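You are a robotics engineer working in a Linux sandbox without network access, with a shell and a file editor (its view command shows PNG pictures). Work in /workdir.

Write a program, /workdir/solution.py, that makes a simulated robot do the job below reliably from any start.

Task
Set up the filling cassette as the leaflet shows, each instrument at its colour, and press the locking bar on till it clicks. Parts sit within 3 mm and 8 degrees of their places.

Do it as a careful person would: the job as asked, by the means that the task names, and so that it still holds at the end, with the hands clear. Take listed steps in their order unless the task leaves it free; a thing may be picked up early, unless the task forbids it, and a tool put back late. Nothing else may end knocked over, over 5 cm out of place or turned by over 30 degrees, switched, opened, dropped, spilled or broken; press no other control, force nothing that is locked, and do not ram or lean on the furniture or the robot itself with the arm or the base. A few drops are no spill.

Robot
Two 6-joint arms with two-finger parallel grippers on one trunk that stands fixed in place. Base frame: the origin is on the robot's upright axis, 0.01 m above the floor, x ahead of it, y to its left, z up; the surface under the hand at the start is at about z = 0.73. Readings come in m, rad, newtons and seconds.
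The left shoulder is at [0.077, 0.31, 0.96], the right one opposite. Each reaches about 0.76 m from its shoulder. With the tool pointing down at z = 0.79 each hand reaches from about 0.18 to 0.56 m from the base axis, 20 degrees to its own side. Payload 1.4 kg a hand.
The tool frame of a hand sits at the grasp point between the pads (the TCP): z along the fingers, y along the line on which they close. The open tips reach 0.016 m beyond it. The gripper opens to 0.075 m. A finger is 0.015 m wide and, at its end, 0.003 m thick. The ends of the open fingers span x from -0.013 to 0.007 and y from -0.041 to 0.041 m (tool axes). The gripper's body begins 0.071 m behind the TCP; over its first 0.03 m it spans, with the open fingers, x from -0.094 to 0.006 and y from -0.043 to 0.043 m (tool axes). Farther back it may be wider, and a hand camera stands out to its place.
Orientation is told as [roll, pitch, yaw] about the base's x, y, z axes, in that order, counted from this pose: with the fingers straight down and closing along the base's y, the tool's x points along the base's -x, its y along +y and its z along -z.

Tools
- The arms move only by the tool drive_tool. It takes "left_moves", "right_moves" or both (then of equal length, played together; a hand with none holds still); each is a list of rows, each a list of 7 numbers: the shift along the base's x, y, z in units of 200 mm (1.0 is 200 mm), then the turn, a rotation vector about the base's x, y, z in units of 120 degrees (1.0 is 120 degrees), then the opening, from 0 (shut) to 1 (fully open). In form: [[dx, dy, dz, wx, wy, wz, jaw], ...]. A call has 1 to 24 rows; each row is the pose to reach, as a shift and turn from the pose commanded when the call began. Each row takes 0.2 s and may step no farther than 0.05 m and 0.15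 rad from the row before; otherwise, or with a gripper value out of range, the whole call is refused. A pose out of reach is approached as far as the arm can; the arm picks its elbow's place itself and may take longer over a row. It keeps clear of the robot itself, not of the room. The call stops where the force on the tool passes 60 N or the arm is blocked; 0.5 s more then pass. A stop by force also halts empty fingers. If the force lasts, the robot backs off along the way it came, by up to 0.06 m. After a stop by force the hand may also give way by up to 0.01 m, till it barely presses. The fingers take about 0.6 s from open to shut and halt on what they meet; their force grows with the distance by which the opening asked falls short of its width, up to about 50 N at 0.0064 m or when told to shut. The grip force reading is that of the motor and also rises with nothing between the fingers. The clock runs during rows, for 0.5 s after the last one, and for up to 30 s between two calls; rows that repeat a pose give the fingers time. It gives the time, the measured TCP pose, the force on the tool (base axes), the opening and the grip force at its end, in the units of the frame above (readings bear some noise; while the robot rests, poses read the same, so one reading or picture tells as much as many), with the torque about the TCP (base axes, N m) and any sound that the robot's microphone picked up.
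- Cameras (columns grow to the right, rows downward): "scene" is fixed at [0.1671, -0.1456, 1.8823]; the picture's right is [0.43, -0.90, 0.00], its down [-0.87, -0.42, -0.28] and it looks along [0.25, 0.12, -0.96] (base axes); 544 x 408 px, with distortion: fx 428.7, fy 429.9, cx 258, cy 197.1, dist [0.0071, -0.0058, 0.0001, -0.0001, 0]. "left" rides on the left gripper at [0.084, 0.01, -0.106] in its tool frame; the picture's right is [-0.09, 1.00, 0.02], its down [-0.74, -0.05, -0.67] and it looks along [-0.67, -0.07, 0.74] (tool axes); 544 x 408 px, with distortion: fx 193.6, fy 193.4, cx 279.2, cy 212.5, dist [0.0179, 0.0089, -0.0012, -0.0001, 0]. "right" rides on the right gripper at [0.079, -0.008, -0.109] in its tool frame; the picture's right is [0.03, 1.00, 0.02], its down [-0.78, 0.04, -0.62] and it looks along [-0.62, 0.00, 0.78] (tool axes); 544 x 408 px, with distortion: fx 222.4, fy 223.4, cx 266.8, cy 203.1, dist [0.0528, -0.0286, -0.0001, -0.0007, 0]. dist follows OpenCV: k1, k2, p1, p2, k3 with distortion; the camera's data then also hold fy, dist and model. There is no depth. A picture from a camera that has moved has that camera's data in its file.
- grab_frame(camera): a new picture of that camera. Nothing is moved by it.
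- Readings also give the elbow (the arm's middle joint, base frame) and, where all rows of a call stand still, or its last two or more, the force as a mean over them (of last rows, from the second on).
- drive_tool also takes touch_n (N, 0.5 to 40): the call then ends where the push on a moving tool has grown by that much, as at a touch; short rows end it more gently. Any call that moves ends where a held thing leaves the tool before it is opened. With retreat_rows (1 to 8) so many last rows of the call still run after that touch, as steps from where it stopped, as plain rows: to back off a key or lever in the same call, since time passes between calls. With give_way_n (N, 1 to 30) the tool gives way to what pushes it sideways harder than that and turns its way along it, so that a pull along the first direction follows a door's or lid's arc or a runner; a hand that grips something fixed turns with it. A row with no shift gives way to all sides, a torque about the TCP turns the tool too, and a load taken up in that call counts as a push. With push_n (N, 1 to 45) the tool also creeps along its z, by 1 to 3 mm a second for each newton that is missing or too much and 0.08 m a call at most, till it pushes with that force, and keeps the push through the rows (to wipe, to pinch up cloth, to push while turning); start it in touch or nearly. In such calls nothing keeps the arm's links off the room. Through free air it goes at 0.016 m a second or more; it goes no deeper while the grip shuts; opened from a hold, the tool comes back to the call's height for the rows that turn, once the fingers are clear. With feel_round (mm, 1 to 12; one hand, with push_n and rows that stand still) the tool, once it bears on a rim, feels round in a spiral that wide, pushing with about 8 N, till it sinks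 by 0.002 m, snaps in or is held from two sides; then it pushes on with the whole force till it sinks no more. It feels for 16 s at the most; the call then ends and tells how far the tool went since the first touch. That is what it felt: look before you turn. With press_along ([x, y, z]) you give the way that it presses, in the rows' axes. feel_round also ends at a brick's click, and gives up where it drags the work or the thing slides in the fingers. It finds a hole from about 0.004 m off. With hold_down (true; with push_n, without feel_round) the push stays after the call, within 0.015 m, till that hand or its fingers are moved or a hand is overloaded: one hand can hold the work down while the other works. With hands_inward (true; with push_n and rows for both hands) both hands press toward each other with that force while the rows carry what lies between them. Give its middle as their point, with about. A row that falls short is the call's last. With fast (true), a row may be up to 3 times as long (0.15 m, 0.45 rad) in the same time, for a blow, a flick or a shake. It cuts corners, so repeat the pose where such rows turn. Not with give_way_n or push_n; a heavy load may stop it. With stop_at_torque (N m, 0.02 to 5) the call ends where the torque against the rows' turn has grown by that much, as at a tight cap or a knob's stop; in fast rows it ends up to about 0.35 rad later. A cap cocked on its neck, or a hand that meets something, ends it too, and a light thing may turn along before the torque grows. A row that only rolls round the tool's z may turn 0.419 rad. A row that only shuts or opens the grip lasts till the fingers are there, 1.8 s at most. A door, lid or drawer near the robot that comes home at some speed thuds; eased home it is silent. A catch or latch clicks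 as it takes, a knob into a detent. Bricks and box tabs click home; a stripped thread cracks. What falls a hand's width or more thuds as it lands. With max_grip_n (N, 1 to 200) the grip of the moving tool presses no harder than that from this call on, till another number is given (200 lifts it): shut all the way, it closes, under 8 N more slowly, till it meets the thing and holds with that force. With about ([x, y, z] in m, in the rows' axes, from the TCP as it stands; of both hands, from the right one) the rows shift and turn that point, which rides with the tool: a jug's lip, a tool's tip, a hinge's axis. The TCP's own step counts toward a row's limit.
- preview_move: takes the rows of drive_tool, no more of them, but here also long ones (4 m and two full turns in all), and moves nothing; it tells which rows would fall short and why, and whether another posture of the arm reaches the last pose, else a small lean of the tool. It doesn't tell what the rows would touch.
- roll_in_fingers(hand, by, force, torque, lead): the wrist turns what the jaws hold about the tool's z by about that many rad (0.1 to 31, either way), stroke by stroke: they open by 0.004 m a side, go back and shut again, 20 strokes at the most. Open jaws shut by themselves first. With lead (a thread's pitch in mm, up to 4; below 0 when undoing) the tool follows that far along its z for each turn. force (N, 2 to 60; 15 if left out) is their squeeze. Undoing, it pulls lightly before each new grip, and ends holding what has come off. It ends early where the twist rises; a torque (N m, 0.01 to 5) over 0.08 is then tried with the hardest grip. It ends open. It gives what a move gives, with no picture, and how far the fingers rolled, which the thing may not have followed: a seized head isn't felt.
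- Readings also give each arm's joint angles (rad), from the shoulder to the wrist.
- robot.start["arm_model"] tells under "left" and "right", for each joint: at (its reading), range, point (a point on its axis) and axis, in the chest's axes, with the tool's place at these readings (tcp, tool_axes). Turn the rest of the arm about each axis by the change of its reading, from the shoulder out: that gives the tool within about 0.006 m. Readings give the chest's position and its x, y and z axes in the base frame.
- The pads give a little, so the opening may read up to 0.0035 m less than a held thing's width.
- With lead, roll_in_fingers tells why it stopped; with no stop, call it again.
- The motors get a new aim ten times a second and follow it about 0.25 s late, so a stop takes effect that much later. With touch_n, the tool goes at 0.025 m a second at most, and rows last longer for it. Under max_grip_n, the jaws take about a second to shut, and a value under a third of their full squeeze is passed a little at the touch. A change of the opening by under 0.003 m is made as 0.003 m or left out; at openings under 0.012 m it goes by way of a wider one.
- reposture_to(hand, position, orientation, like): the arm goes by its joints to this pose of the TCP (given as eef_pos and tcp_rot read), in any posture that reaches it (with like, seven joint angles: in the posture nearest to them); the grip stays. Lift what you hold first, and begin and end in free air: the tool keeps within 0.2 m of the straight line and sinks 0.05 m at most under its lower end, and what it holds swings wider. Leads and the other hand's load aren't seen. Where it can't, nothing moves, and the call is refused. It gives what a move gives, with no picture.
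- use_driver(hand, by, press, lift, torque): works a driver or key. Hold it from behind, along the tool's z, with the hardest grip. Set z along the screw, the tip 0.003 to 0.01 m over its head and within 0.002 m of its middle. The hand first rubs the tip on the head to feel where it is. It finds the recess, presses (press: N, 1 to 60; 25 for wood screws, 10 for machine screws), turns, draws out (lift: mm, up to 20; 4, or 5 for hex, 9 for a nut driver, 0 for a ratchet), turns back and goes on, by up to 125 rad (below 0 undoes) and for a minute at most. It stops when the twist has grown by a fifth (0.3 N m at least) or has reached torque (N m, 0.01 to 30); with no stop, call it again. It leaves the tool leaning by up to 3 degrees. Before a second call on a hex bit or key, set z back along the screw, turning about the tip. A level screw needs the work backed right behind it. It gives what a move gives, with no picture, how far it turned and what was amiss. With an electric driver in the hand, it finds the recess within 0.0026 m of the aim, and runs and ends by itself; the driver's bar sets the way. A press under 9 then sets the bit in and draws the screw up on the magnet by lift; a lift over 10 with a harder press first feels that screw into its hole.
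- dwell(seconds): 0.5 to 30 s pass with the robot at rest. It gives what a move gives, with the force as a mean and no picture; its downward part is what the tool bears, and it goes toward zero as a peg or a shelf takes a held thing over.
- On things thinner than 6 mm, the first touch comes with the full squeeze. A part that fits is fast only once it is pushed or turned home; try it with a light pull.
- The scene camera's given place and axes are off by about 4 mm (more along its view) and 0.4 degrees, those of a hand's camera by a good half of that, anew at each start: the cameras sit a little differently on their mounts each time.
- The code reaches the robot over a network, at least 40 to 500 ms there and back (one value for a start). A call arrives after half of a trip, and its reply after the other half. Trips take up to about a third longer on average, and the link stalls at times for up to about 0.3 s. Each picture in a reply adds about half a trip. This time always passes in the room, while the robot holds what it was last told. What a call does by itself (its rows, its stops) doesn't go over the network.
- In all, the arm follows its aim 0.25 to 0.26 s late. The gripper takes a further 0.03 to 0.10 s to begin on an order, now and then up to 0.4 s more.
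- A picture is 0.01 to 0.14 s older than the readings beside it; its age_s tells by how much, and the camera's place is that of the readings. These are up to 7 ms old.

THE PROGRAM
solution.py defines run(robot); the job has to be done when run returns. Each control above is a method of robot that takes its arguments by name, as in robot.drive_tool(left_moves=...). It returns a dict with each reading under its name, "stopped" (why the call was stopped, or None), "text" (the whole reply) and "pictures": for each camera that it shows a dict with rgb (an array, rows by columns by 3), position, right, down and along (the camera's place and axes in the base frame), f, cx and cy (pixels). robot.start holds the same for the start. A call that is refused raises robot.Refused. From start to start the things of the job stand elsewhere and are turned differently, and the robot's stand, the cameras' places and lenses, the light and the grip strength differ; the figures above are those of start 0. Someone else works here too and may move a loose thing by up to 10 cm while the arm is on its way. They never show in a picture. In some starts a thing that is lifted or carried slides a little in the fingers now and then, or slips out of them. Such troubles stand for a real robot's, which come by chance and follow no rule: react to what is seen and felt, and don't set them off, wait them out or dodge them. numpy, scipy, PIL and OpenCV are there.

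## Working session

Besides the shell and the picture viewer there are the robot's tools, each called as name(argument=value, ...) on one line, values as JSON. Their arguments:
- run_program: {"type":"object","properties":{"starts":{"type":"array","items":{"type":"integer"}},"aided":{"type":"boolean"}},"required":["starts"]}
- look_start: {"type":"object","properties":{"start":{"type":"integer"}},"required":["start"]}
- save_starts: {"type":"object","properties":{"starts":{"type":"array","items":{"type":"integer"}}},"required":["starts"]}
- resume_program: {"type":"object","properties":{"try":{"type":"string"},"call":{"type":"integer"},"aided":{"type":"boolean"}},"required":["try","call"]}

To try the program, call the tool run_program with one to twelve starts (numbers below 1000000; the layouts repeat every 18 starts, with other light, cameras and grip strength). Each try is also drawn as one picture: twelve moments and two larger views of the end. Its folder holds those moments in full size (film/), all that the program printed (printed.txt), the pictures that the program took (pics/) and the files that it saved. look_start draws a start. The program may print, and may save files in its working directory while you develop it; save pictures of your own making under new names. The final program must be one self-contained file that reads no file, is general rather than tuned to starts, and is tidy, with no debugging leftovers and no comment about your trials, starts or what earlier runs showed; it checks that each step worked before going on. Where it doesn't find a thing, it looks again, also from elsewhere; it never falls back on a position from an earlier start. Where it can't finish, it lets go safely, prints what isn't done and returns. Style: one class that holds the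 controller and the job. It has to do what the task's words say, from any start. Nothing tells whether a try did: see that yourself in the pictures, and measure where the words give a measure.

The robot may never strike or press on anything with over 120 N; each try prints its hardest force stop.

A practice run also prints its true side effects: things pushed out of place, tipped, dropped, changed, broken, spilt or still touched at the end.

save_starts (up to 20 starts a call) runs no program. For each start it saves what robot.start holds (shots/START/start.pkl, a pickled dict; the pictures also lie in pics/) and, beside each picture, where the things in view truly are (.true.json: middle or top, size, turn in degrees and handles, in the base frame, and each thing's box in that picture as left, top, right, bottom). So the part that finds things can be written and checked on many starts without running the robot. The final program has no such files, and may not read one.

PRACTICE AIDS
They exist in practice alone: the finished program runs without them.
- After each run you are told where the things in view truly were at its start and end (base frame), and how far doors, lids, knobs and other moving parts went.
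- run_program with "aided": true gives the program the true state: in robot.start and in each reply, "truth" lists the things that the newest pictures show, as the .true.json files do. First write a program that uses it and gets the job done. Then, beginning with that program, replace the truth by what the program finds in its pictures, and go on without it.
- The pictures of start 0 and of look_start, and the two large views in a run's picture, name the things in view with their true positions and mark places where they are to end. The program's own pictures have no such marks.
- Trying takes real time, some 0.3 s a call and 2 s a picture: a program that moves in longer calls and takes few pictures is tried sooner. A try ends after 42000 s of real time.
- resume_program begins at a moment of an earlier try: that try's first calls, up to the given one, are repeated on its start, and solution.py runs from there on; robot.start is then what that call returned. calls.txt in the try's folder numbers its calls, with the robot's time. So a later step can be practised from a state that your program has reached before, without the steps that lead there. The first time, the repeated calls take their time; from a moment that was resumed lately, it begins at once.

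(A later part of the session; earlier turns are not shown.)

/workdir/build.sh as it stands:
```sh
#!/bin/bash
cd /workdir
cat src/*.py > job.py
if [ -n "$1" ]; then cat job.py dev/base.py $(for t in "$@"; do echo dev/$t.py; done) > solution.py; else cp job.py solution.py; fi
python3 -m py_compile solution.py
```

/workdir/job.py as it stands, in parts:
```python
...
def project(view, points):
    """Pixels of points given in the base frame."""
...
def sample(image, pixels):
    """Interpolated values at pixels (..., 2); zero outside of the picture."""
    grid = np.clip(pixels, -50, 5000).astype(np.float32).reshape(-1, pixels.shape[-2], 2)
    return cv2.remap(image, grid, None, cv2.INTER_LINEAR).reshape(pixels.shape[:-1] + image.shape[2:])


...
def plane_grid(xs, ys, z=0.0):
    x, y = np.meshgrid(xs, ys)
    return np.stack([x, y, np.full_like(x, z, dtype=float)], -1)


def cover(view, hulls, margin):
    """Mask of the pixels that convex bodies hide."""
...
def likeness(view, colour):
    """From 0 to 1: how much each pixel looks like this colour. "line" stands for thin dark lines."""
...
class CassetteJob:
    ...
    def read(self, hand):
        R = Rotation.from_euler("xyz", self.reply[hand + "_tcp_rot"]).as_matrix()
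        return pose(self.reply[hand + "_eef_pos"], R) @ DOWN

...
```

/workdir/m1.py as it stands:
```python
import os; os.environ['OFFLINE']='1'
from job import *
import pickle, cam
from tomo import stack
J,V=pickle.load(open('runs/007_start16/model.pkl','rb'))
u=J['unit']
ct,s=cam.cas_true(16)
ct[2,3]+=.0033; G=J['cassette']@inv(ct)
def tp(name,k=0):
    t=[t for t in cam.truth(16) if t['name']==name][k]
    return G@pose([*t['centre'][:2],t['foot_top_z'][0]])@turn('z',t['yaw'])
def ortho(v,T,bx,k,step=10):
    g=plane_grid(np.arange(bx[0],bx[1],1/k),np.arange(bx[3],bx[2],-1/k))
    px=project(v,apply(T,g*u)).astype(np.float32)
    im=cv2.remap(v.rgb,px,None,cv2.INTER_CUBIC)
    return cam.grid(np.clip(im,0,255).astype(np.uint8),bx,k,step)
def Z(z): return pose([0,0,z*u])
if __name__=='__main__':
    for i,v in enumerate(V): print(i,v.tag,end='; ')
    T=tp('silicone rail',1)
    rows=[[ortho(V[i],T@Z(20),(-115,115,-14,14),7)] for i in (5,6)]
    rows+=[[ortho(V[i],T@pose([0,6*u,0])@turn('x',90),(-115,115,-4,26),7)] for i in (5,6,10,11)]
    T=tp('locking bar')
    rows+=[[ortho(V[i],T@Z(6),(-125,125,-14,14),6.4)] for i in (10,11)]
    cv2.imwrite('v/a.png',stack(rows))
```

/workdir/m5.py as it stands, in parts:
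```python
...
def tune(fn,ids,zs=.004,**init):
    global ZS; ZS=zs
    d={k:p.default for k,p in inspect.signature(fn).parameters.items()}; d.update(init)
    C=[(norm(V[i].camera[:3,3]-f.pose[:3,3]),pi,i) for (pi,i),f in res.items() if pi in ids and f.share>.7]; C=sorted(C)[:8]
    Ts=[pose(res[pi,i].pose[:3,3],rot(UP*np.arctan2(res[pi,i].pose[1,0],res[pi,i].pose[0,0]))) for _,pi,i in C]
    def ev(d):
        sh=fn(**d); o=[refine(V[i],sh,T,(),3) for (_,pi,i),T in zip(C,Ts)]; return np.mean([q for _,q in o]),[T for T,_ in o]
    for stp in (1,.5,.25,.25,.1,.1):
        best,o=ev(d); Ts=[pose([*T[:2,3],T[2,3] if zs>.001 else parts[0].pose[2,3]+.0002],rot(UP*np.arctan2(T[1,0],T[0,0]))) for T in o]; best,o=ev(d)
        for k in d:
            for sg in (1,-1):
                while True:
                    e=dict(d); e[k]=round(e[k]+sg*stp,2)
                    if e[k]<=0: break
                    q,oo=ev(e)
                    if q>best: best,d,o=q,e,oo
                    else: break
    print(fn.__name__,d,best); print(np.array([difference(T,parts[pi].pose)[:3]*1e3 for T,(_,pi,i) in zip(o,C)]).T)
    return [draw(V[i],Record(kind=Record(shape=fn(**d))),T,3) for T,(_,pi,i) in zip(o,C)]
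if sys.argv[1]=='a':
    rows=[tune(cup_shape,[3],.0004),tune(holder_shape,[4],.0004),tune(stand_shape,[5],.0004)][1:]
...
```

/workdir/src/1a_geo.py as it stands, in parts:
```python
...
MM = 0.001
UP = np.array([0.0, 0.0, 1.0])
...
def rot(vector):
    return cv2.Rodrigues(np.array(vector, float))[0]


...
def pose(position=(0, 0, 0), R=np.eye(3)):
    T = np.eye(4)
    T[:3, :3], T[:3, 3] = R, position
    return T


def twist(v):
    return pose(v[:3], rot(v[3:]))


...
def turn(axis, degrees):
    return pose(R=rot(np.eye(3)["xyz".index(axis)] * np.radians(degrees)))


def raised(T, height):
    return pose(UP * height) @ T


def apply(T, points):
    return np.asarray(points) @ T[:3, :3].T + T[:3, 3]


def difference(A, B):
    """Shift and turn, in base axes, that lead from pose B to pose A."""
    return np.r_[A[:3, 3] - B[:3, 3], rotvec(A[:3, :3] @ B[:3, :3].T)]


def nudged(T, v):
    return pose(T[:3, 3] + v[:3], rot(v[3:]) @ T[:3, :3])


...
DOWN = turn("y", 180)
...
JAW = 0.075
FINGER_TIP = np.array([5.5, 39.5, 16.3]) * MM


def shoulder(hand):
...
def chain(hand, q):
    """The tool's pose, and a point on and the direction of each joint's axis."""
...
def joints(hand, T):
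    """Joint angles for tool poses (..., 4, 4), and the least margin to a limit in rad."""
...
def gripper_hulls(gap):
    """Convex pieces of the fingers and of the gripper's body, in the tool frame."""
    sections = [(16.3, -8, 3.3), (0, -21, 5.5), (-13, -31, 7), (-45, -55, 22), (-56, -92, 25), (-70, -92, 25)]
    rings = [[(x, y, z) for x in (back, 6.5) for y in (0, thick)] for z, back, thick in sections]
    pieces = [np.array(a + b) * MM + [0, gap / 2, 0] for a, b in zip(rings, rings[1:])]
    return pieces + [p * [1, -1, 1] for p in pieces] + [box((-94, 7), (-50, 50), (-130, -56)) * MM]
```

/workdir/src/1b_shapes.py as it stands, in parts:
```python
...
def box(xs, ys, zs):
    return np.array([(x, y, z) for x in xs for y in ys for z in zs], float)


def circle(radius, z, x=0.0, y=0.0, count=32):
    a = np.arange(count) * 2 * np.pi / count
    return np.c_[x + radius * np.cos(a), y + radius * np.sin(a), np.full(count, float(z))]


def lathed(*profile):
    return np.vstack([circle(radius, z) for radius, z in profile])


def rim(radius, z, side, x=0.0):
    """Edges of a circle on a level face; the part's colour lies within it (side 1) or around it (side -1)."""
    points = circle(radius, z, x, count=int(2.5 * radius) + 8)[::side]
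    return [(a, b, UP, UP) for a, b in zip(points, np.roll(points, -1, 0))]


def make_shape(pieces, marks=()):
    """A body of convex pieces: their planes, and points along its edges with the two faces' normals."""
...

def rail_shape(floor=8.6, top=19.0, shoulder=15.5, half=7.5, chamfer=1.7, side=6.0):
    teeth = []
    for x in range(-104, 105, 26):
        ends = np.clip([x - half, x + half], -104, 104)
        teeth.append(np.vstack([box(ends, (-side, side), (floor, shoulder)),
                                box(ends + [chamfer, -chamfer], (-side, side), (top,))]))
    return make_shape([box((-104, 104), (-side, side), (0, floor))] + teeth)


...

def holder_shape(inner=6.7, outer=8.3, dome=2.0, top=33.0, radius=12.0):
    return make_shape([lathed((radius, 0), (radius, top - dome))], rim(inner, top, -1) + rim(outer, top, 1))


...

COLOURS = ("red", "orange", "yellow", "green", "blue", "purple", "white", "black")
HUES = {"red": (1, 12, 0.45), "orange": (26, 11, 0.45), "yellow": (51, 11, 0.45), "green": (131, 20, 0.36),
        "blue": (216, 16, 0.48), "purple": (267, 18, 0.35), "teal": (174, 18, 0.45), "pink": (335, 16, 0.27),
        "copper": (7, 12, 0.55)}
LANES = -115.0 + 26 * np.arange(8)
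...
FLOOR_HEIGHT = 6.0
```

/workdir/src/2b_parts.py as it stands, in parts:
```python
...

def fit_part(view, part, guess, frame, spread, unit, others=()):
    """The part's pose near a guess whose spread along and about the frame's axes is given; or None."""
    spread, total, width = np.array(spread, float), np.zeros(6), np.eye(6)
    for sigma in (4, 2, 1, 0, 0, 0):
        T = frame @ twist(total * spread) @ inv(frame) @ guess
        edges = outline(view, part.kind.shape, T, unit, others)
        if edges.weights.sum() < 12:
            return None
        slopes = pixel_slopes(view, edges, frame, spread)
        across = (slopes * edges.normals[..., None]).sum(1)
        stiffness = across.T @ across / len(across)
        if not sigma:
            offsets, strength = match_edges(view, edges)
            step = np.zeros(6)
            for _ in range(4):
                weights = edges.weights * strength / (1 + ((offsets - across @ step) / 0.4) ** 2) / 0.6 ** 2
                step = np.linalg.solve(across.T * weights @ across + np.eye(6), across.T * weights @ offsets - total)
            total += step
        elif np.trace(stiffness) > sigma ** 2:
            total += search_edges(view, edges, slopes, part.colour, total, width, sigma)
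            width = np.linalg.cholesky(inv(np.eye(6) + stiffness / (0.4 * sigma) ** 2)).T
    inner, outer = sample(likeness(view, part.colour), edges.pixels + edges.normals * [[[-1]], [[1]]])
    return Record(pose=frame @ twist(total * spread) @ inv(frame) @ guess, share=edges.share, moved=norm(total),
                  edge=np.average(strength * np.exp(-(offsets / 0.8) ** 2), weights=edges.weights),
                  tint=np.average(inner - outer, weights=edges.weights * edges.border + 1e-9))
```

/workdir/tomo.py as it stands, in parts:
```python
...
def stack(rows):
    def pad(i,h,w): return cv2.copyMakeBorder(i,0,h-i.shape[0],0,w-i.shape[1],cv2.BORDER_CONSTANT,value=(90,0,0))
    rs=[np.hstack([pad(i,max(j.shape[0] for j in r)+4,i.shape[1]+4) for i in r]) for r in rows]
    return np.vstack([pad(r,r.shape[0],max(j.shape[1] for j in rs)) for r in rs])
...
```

```bash
cd /workdir && python3 - <<'E'
s=open('src/1b_shapes.py').read()
s=s.replace("def holder_shape(inner=6.7, outer=8.3, dome=2.0, top=33.0, radius=12.0):\n    return make_shape([lathed((radius, 0), (radius, top - dome))], rim(inner, top, -1) + rim(outer, top, 1))",
"def holder_shape(inner=6.8, dome=1.0, top=33.0):\n    return make_shape([lathed((12, 0), (12, top))], rim(min(inner, 7.6), top + dome, -1) + rim(8.95, top + 0.05, 1))")
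open('src/1b_shapes.py','w').write(s)
s=open('m5.py').read()
s=s.replace("if sys.argv[1]=='a':","if sys.argv[1]=='h': tune(holder_shape,[4],.0004); tune(handle_shape,range(6,14),straight=49.5,thin=2.)\nelif sys.argv[1]=='a':").replace("(1,.5,.25,.25,.1,.1)","(.25,.25,.1,.1)")
open('m5.py','w').write(s)
E
./build.sh; python3 m5.py h
cat > m6.py <<'E'
from m1 import *
rows=[]
for i in (0,1,2):
    v=V[i]; rows.append(ortho(v,v.cas@Z(6.5),(94,140,-82,86),7,5))
for i in (0,1,2):
    v=V[i]; rows.append(ortho(v,v.cas@Z(0),(94,140,-82,86),7,5))
cv2.imwrite('v/a.png',stack([rows[:5]]))
E
python3 m6.py
```

```text
holder_shape {'inner': 6.9, 'dome': 0.5, 'top': 33.3} 2.6424048678630285
[[ 0.42 -0.18 -1.59 -0.68  0.94 -1.15  0.22 -0.5 ]
 [-0.22 -1.51 -1.63 -0.17 -0.31 -0.83 -1.01 -0.77]
 [ 0.33 -0.01  0.18  0.32  0.53  0.03 -0.19  0.18]]
handle_shape {'radius': 4.9, 'straight': 49.75, 'thin': 1.95, 'ring': 0.7} 2.6528632049697105
[[-1.05 -0.97 -0.38 -2.17 -0.27 -1.9  -0.8  -2.74]
 [ 1.71  0.11 -0.66  2.05 -0.38  1.19 -0.45  1.84]
 [-1.2  -1.76 -1.36 -0.19 -0.75 -1.41 -1.71 -0.72]]
```

View /workdir/v/a.png

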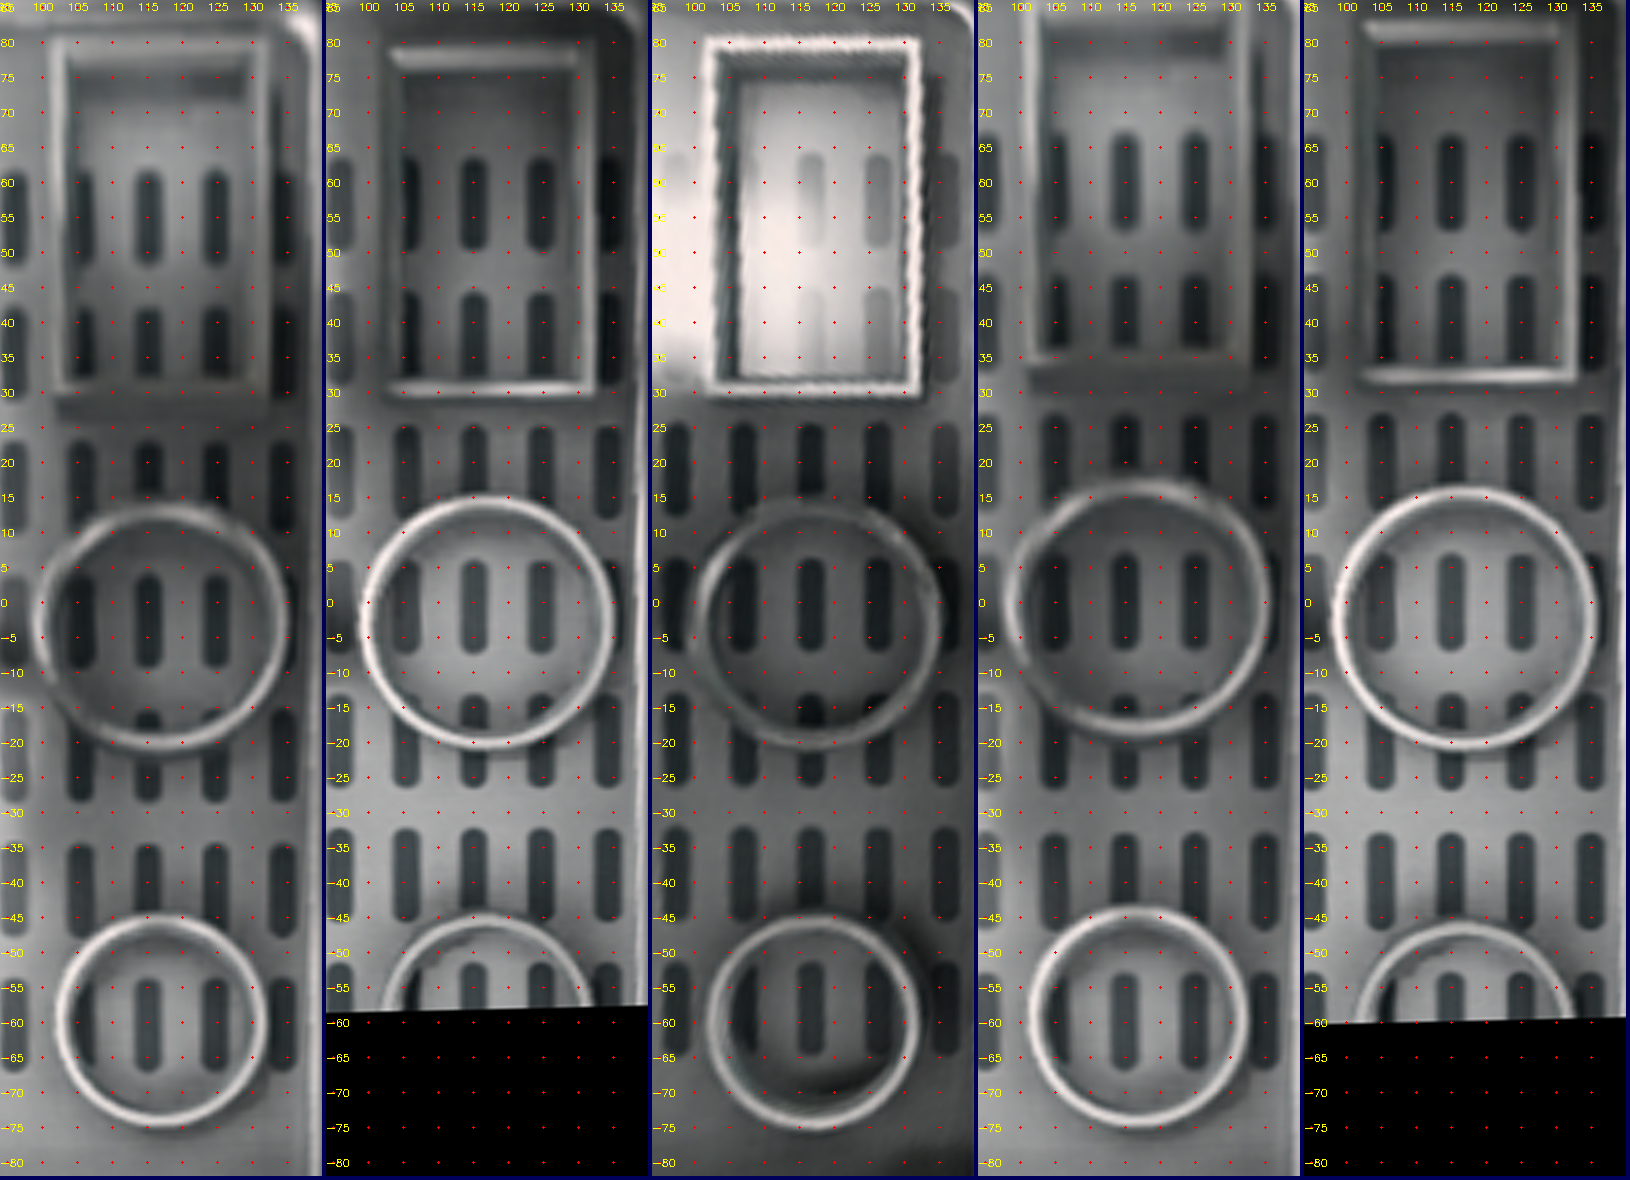

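```bash
cd /workdir && python3 - <<'E'
s=open('src/1b_shapes.py').read()
a=s.index('def rail_shape'); b=s.index('COLOURS =')
s=s[:a]+'''def rail_shape():
    teeth = []
    for x in range(-104, 105, 26):
        ends = np.clip([x - 7.4, x + 7.4], -104, 104)
        teeth.append(np.vstack([box(ends, (-6, 6), (8.9, 15.8)), box(ends + [1.7, -1.7], (-6, 6), (19.4,))]))
    return make_shape([box((-104, 104), (-6, 6), (0, 8.9))] + teeth)


def handle_shape():
    """An instrument's handle along x, with its eight grey rings."""
    marks = []
    for x in (-32, -28, -24, -20, 20, 24, 28, 32):
        for side in (-1, 1):
            points = circle(5.1, x + 0.7 * side, count=12)[::side, [2, 0, 1]]
            for a, b in zip(points, np.roll(points, -1, 0)):
                normal = (a + b) * [0, 1, 1] / norm((a + b)[1:])
                marks.append((a, b, normal, normal))
    return make_shape([lathed((2, -55), (4.9, -49.7), (4.9, 49.7), (2, 55))[:, [2, 0, 1]]], marks)


def make_kind(shape, grips, entry, turns=(0, 180), faces=(), extra=()):
    """What parts of one form have in common.

    grips: middle, direction of the jaws, width, how far the tips reach below the middle, and cost.
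    entry: the height over its seat at which the part meets the seat's guides.
    turns: the angles about z that leave the part as it is. faces: the other ways in which it may lie.
    """
    return Record(shape=shape, grips=grips, entry=entry, turns=[turn("z", angle) for angle in turns],
                  rests=[np.eye(4)] + [turn(*face) for face in faces], solids=shape.pieces + list(extra))


def round_grips(height, width):
    return [((0, 0, height), (np.cos(a), np.sin(a), 0), width, reach, cost)
            for a in np.radians(np.arange(0, 180, 15)) for reach, cost in ((8, 0), (3, 0.6))]


ALONG, ACROSS = np.eye(3)[:2]
RAIL = make_kind(rail_shape(), entry=7, faces=[("x", 90), ("x", 180)],
                 grips=[((0, 0, 14), ALONG, 15, 4.5, 0)] + [((x, 0, 11), ACROSS, 12, 7, 0.3 + abs(x) / 20)
                                                            for x in (-26, 0, 26)])
BAR = make_kind(make_shape([box((-117, 117), (-8, 8), (0, 8.7)), box((-19.6, 19.6), (-5.8, 5.8), (9.8, 19))],
                           rim(4, 8.7, -1, -109) + rim(4, 8.7, -1, 109)), entry=9.5, faces=[("x", 90)],
                grips=[((0, 0, 14), ALONG, 40, 4.5, 0), ((0, 0, 14), ACROSS, 12, 4.5, 0.6)])
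HANDLE = make_kind(handle_shape(), entry=9, extra=[box((-84, 84), (-6, 6), (-1, 1))],
                   grips=[((x, 0, 0), (0, np.cos(a), np.sin(a)), 10, reach, abs(x) / 20 + 4 * abs(a) + (8 - reach) / 4)
                          for x in (-12, 0, 12) for a in np.arange(-2, 3) * np.pi / 16 for reach in (8, 4.3)])
CUP = make_kind(make_shape([lathed((15, 0), (15, 25.6))], rim(12, 25.6, -1)), round_grips(18, 30), entry=7,
                turns=range(0, 360, 15), faces=[("x", 90)])
HOLDER = make_kind(make_shape([lathed((12, 0), (12, 33.3))], rim(6.9, 33.8, -1) + rim(8.95, 33.35, 1)),
                   round_grips(21, 24), entry=7, turns=range(0, 360, 15), faces=[("x", 90)])
STAND = make_kind(make_shape([box((-11.7, 11.7), (-21.6, 21.6), (0.3, 24.5))]), entry=7, faces=[("y", 90), ("x", 90)],
                  grips=[((0, 0, 17), axis, width, reach, cost + (8 - reach) / 8)
                         for axis, width, cost in ((ALONG, 24, 0.2), (ACROSS, 44, 0)) for reach in (8, 3)],
                  extra=[box((-8, 8), (-16, 16), (24, 38))])

'''+s[b:]+'''CASSETTE = ([box((-145, 145), (-95, 95), (-FLOOR_HEIGHT, 0)), box((100, 135), (-75, 81), (0, 7))]
            + [box((140 * side, 145 * side), (-95, 95), (0, 18)) for side in (-1, 1)]
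            + [box((-145, 145), (90 * side, 95 * side), (0, 18)) for side in (-1, 1)]
            + [box((x - 8, x + 8), (y - 9, y + 9), (0, 7)) for x in (-102, 54) for y in (-40, 40)]
            + [circle(radius, top, x) for x in (-133, 85) for radius, top in ((5.5, 20.5), (3.3, 30))])


def make_parts():
    """The parts in the leaflet's order, each with its seat in the cassette."""
    rows = [("rail", RAIL, "teal", (-24, y, 0), 0) for y in (40, -40)]
    rows += [(colour + " instrument", HANDLE, colour, (x, 0, 14), 90) for colour, x in zip(COLOURS, LANES)]
    rows += [("pellet holder", HOLDER, "line", (117, -59.5, 0), 0), ("liner cup", CUP, "blue", (117, -2.6, 0), 0),
             ("bur stand", STAND, "copper", (117, 55, 0), 0), ("locking bar", BAR, "pink", (-24, 0, 20.5), 0)]
    return [Record(name=name, kind=kind, colour=colour, place=np.array(place), yaw=yaw, pose=None, last=None,
                   turns=kind.turns[:1] if colour == "red" else kind.turns, seated=False)
            for name, kind, colour, place, yaw in rows]
'''
open('src/1b_shapes.py','w').write(s)

s=open('src/1a_geo.py').read()
s=s.replace("FINGER_TIP = np.array([5.5, 39.5, 16.3]) * MM\n","FINGER_TIP = np.array([5.5, 39.5, 16.3]) * MM\nPAD = np.array([-0.8, 0, 9.3]) * MM\n")
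s+='''

def gripper_points(gap):
    """Points on the fingers, the gripper's body and the camera, in the tool frame."""
    hulls = gripper_hulls(gap) + [box((0, 95), (-24, 24), (-135, -100))]
    lines = [np.linspace(a, b, int(norm(a - b) / (0.006 - 0.2 * hull[:, 2].max())) + 2)
             for hull in hulls for i, a in enumerate(hull) for j, b in enumerate(hull[:i]) if i ^ j in (1, 2, 4)]
    return np.unique(np.vstack(lines).round(5), axis=0)


def shaken(hand, A, B, count, strength=1.0):
    """Poses from A to B with a fading tremor of the joints, which frees them from their friction."""
    poses = []
    for k in range(count):
        T = nudged(A, difference(B, A) * min((k + 1) / (0.6 * count), 1))
        q = joints(hand, T)[0]
        tremor = np.array([4, 7, 10, 10, 10, 14]) * MM * strength * (1 - k / (count - 1)) * (-1) ** k
        poses += [nudged(T, difference(chain(hand, q + tremor)[0], chain(hand, q)[0]))] * 2
    return poses
'''
open('src/1a_geo.py','w').write(s)

s=open('src/2b_parts.py').read()
a=s.index("            step = np.zeros(6)\n"); b=s.index("        elif np.trace")
s=s[:a]+'''            total += solve_edges(edges, across, offsets, strength, total)
'''+s[b:]
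s=s.replace('''def fit_part(''','''def solve_edges(edges, across, offsets, strength, start):
    """The move, in spreads, that fits the matched edges; the outline may also be a little fat or thin."""
    A, step = np.c_[across, 0.15 * edges.border], np.zeros(7)
    for scale in (1.0, 0.6, 0.4, 0.4):
        weights = edges.weights * strength / (1 + ((offsets - A @ step) / scale) ** 2) / 0.6 ** 2
        step = np.linalg.solve(A.T * weights @ A + np.eye(7), A.T * weights @ offsets - np.r_[start, 0])
    return step[:6]


def fit_part(''')
s=s.replace('''    return Record(pose=frame @ twist(total * spread) @ inv(frame) @ guess, share''','''    body = cover(view, [apply(T, piece * unit) for piece in part.kind.shape.pieces], 0) * view.free
    return Record(pose=frame @ twist(total * spread) @ inv(frame) @ guess, share''').replace('''weights=edges.weights * edges.border + 1e-9))''','''weights=edges.weights * edges.border + 1e-9),
                  fill=(body * likeness(view, part.colour)).sum() / (body.sum() + 1))''')
s+='''

def convincing(part, fit):
    """Whether a fit shows the part's edges and its colour."""
    if fit is None:
        return False
    if part.colour in HUES:
        return fit.fill > 0.35 and fit.edge > 0.27 and fit.fill + fit.edge + fit.tint > 1.15
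    return fit.edge > 0.36 and fit.tint > 0.1


def resting(kind, rest, unit):
    """The pose of a part that lies this way with its middle over the origin."""
    corners = apply(rest, kind.shape.corners) * unit
    middle = (corners.min(0) + corners.max(0)) / 2
    return pose(-np.r_[middle[:2], corners[:, 2].min()]) @ rest


def part_candidates(view, part, rest, support, unit):
    """Poses on a support of this height at which the part's colour has about the part's form, best first."""
    cell = 0.001 if part.kind is HOLDER else 0.002
    middle = view.aim[:2]
    lying = resting(part.kind, rest, unit)
    corners = apply(lying, part.kind.shape.corners * unit)
    offsets = np.arange(-110, 111) * 0.002 if cell > MM else np.arange(-160, 161) * cell
    grid = plane_grid(middle[0] + offsets, middle[1] + offsets, support + corners[:, 2].max() * (1 if cell == MM else 0.6))
    image = sample(likeness(view, part.colour) * view.free, project(view, grid))
    size = int(abs(corners).max() / cell) + 12
    upright = rest[2, 2] > 0.9
    found = []
    for yaw in range(0, 1 if upright and len(part.kind.turns) > 2 else 180, 3 if size > 35 else 15):
        T = turn("z", yaw) @ lying
        if part.kind is HOLDER and upright:
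            kernel = abs(norm(plane_grid(*[np.arange(-size, size + 1)] * 2), axis=-1) * cell / unit - 8) < 1.2
        else:
            kernel = np.zeros((2 * size + 1,) * 2, np.uint8)
            points = apply(T, part.kind.shape.corners * unit)[:, :2] / cell + size
            cv2.fillConvexPoly(kernel, cv2.convexHull(np.round(points * 8).astype(np.int32)), 1, shift=3)
        kernel = kernel.astype(np.float32)
        around = cv2.dilate(kernel, np.ones((7, 7))) - kernel
        score = cv2.filter2D(image, -1, kernel / kernel.sum() - 0.8 * around / around.sum(), borderType=cv2.BORDER_CONSTANT)
        peaks = np.argwhere((score == cv2.dilate(score, np.ones((9, 9)))) & (score > max(0.13, score.max() / 2)))
        found += [(score[v, u], pose([*grid[v, u, :2], support]) @ T) for v, u in peaks]
    kept = []
    for _, T in sorted(found, key=lambda f: -f[0]):
        reach = abs(part.kind.shape.corners).max(0) * unit * 0.5 + 0.008
        if len(kept) < 4 and not any((abs((inv(other) @ T)[:3, 3]) < reach).all() for other in kept):
            kept.append(T)
    return kept if upright else kept + [T @ inv(lying) @ turn("z", 180) @ lying for T in kept]


def mirror_lead(view, T, unit):
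    """How much more the round head shows at the +x end of the mirror's handle than at the other; or None."""
    strengths = []
    for x in (72.5, -72.5):
        pixels = project(view, apply(T, np.array([circle(radius, 0, x) for radius in np.arange(6.5, 12.6)]) * unit))
        seen = sample(view.free, pixels).min(0) > 0.99
        steps = abs(np.diff(np.log(sample(view.rgb.mean(-1), pixels) + 25), axis=0)).max(0)
        strengths.append(np.median(steps[seen]) if seen.mean() > 0.6 else None)
    return None if None in strengths else strengths[0] - strengths[1]
'''
open('src/2b_parts.py','w').write(s)
E
cat > src/2c_plan.py <<'E'


# ---------------------------------------------------------------- grips and clearance

PLAY = 3.2 * MM
CELL, CELLS = 0.0005, 400


def grips(part, unit):
    """All ways to take the part from above as it lies: tool poses in its frame, with widths and costs."""
    tools, widths, costs = [], [], []
    for middle, axis, width, reach, cost in part.kind.grips:
        for side in (1, -1):
            x, y, z = side * part.pose[:3, :3] @ axis
            level = pose(R=rot(UP * np.arctan2(-x, y)) @ rot(ALONG * np.arcsin(np.clip(z, -1, 1))))
            for pitch in range(-30, 46, 5) if abs(z) < 0.42 else ():
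                T = level @ turn("y", -pitch) @ DOWN
                lowest = 7 * MM * (abs(T[2, 0]) + abs(T[2, 2]))
                shift = level[:3, 2] * (lowest - reach * unit)
                tools.append(inv(part.pose) @ pose(apply(part.pose, np.array(middle) * unit) + shift) @ T @ pose(-PAD))
                widths.append(width * unit)
                costs.append(cost + ((pitch - 5) / 25) ** 2 + max(pitch - 30, 0) / 4)
    return np.reshape(tools, (-1, 4, 4)), np.array(widths), np.array(costs)


def reach_cost(hand, tools):
    """Zero where the arm takes a tool pose, and one well above it, with ease; infinite where it can't."""
    q, margin = joints(hand, tools)
    margin = np.minimum(margin, joints(hand, raised(tools, 0.06))[1])
    return np.where(margin > 0.06, 20 * np.maximum(0.4 - margin, 0) ** 2 + 0.1 * abs(q[..., 5]), np.inf)


def relief(middle, solids, margin):
    """Map of the heights of bodies around a place, each grown sideways by the margin."""
    heights = np.zeros((2 * CELLS,) * 2, np.float32)
    for solid in sorted(solids, key=lambda s: s[:, 2].max()):
        corners = cv2.convexHull(np.round((solid[:, :2] - middle[:2]) / CELL + CELLS).astype(np.int32))
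        cv2.fillConvexPoly(heights, corners, float(solid[:, 2].max()))
        cv2.polylines(heights, [corners], True, float(solid[:, 2].max()), round(2 * margin / CELL))
    return heights


def intrusion(heights, middle, points):
    """How deep points (..., n, 3) reach into the bodies of a relief."""
    u, v = np.moveaxis(np.clip((points[..., :2] - middle[:2]) / CELL + CELLS + 0.5, 0, 2 * CELLS - 1).astype(int), -1, 0)
    return (heights[v, u] - points[..., 2]).max(-1)


def crowding(room, tools, widths):
    """Zero where the open gripper has ample room; infinite where it would run into something."""
    costs = np.zeros(len(tools))
    for width in set(widths):
        local, chosen = gripper_points(width + 2 * PLAY), widths == width
        points = local @ tools[chosen, :3, :3].transpose(0, 2, 1) + tools[chosen, None, :3, 3]
        points[..., 2] -= np.clip(-0.1 * local[:, 2], 0, 0.008)
        tight, wide = (intrusion(heights, room.middle, points) for heights in room.reliefs)
        costs[chosen] = np.where(tight > 0.3 * MM, np.inf, np.clip(wide / (3 * MM), 0, 1.5))
    return costs
E
```

```text
(no output)
```

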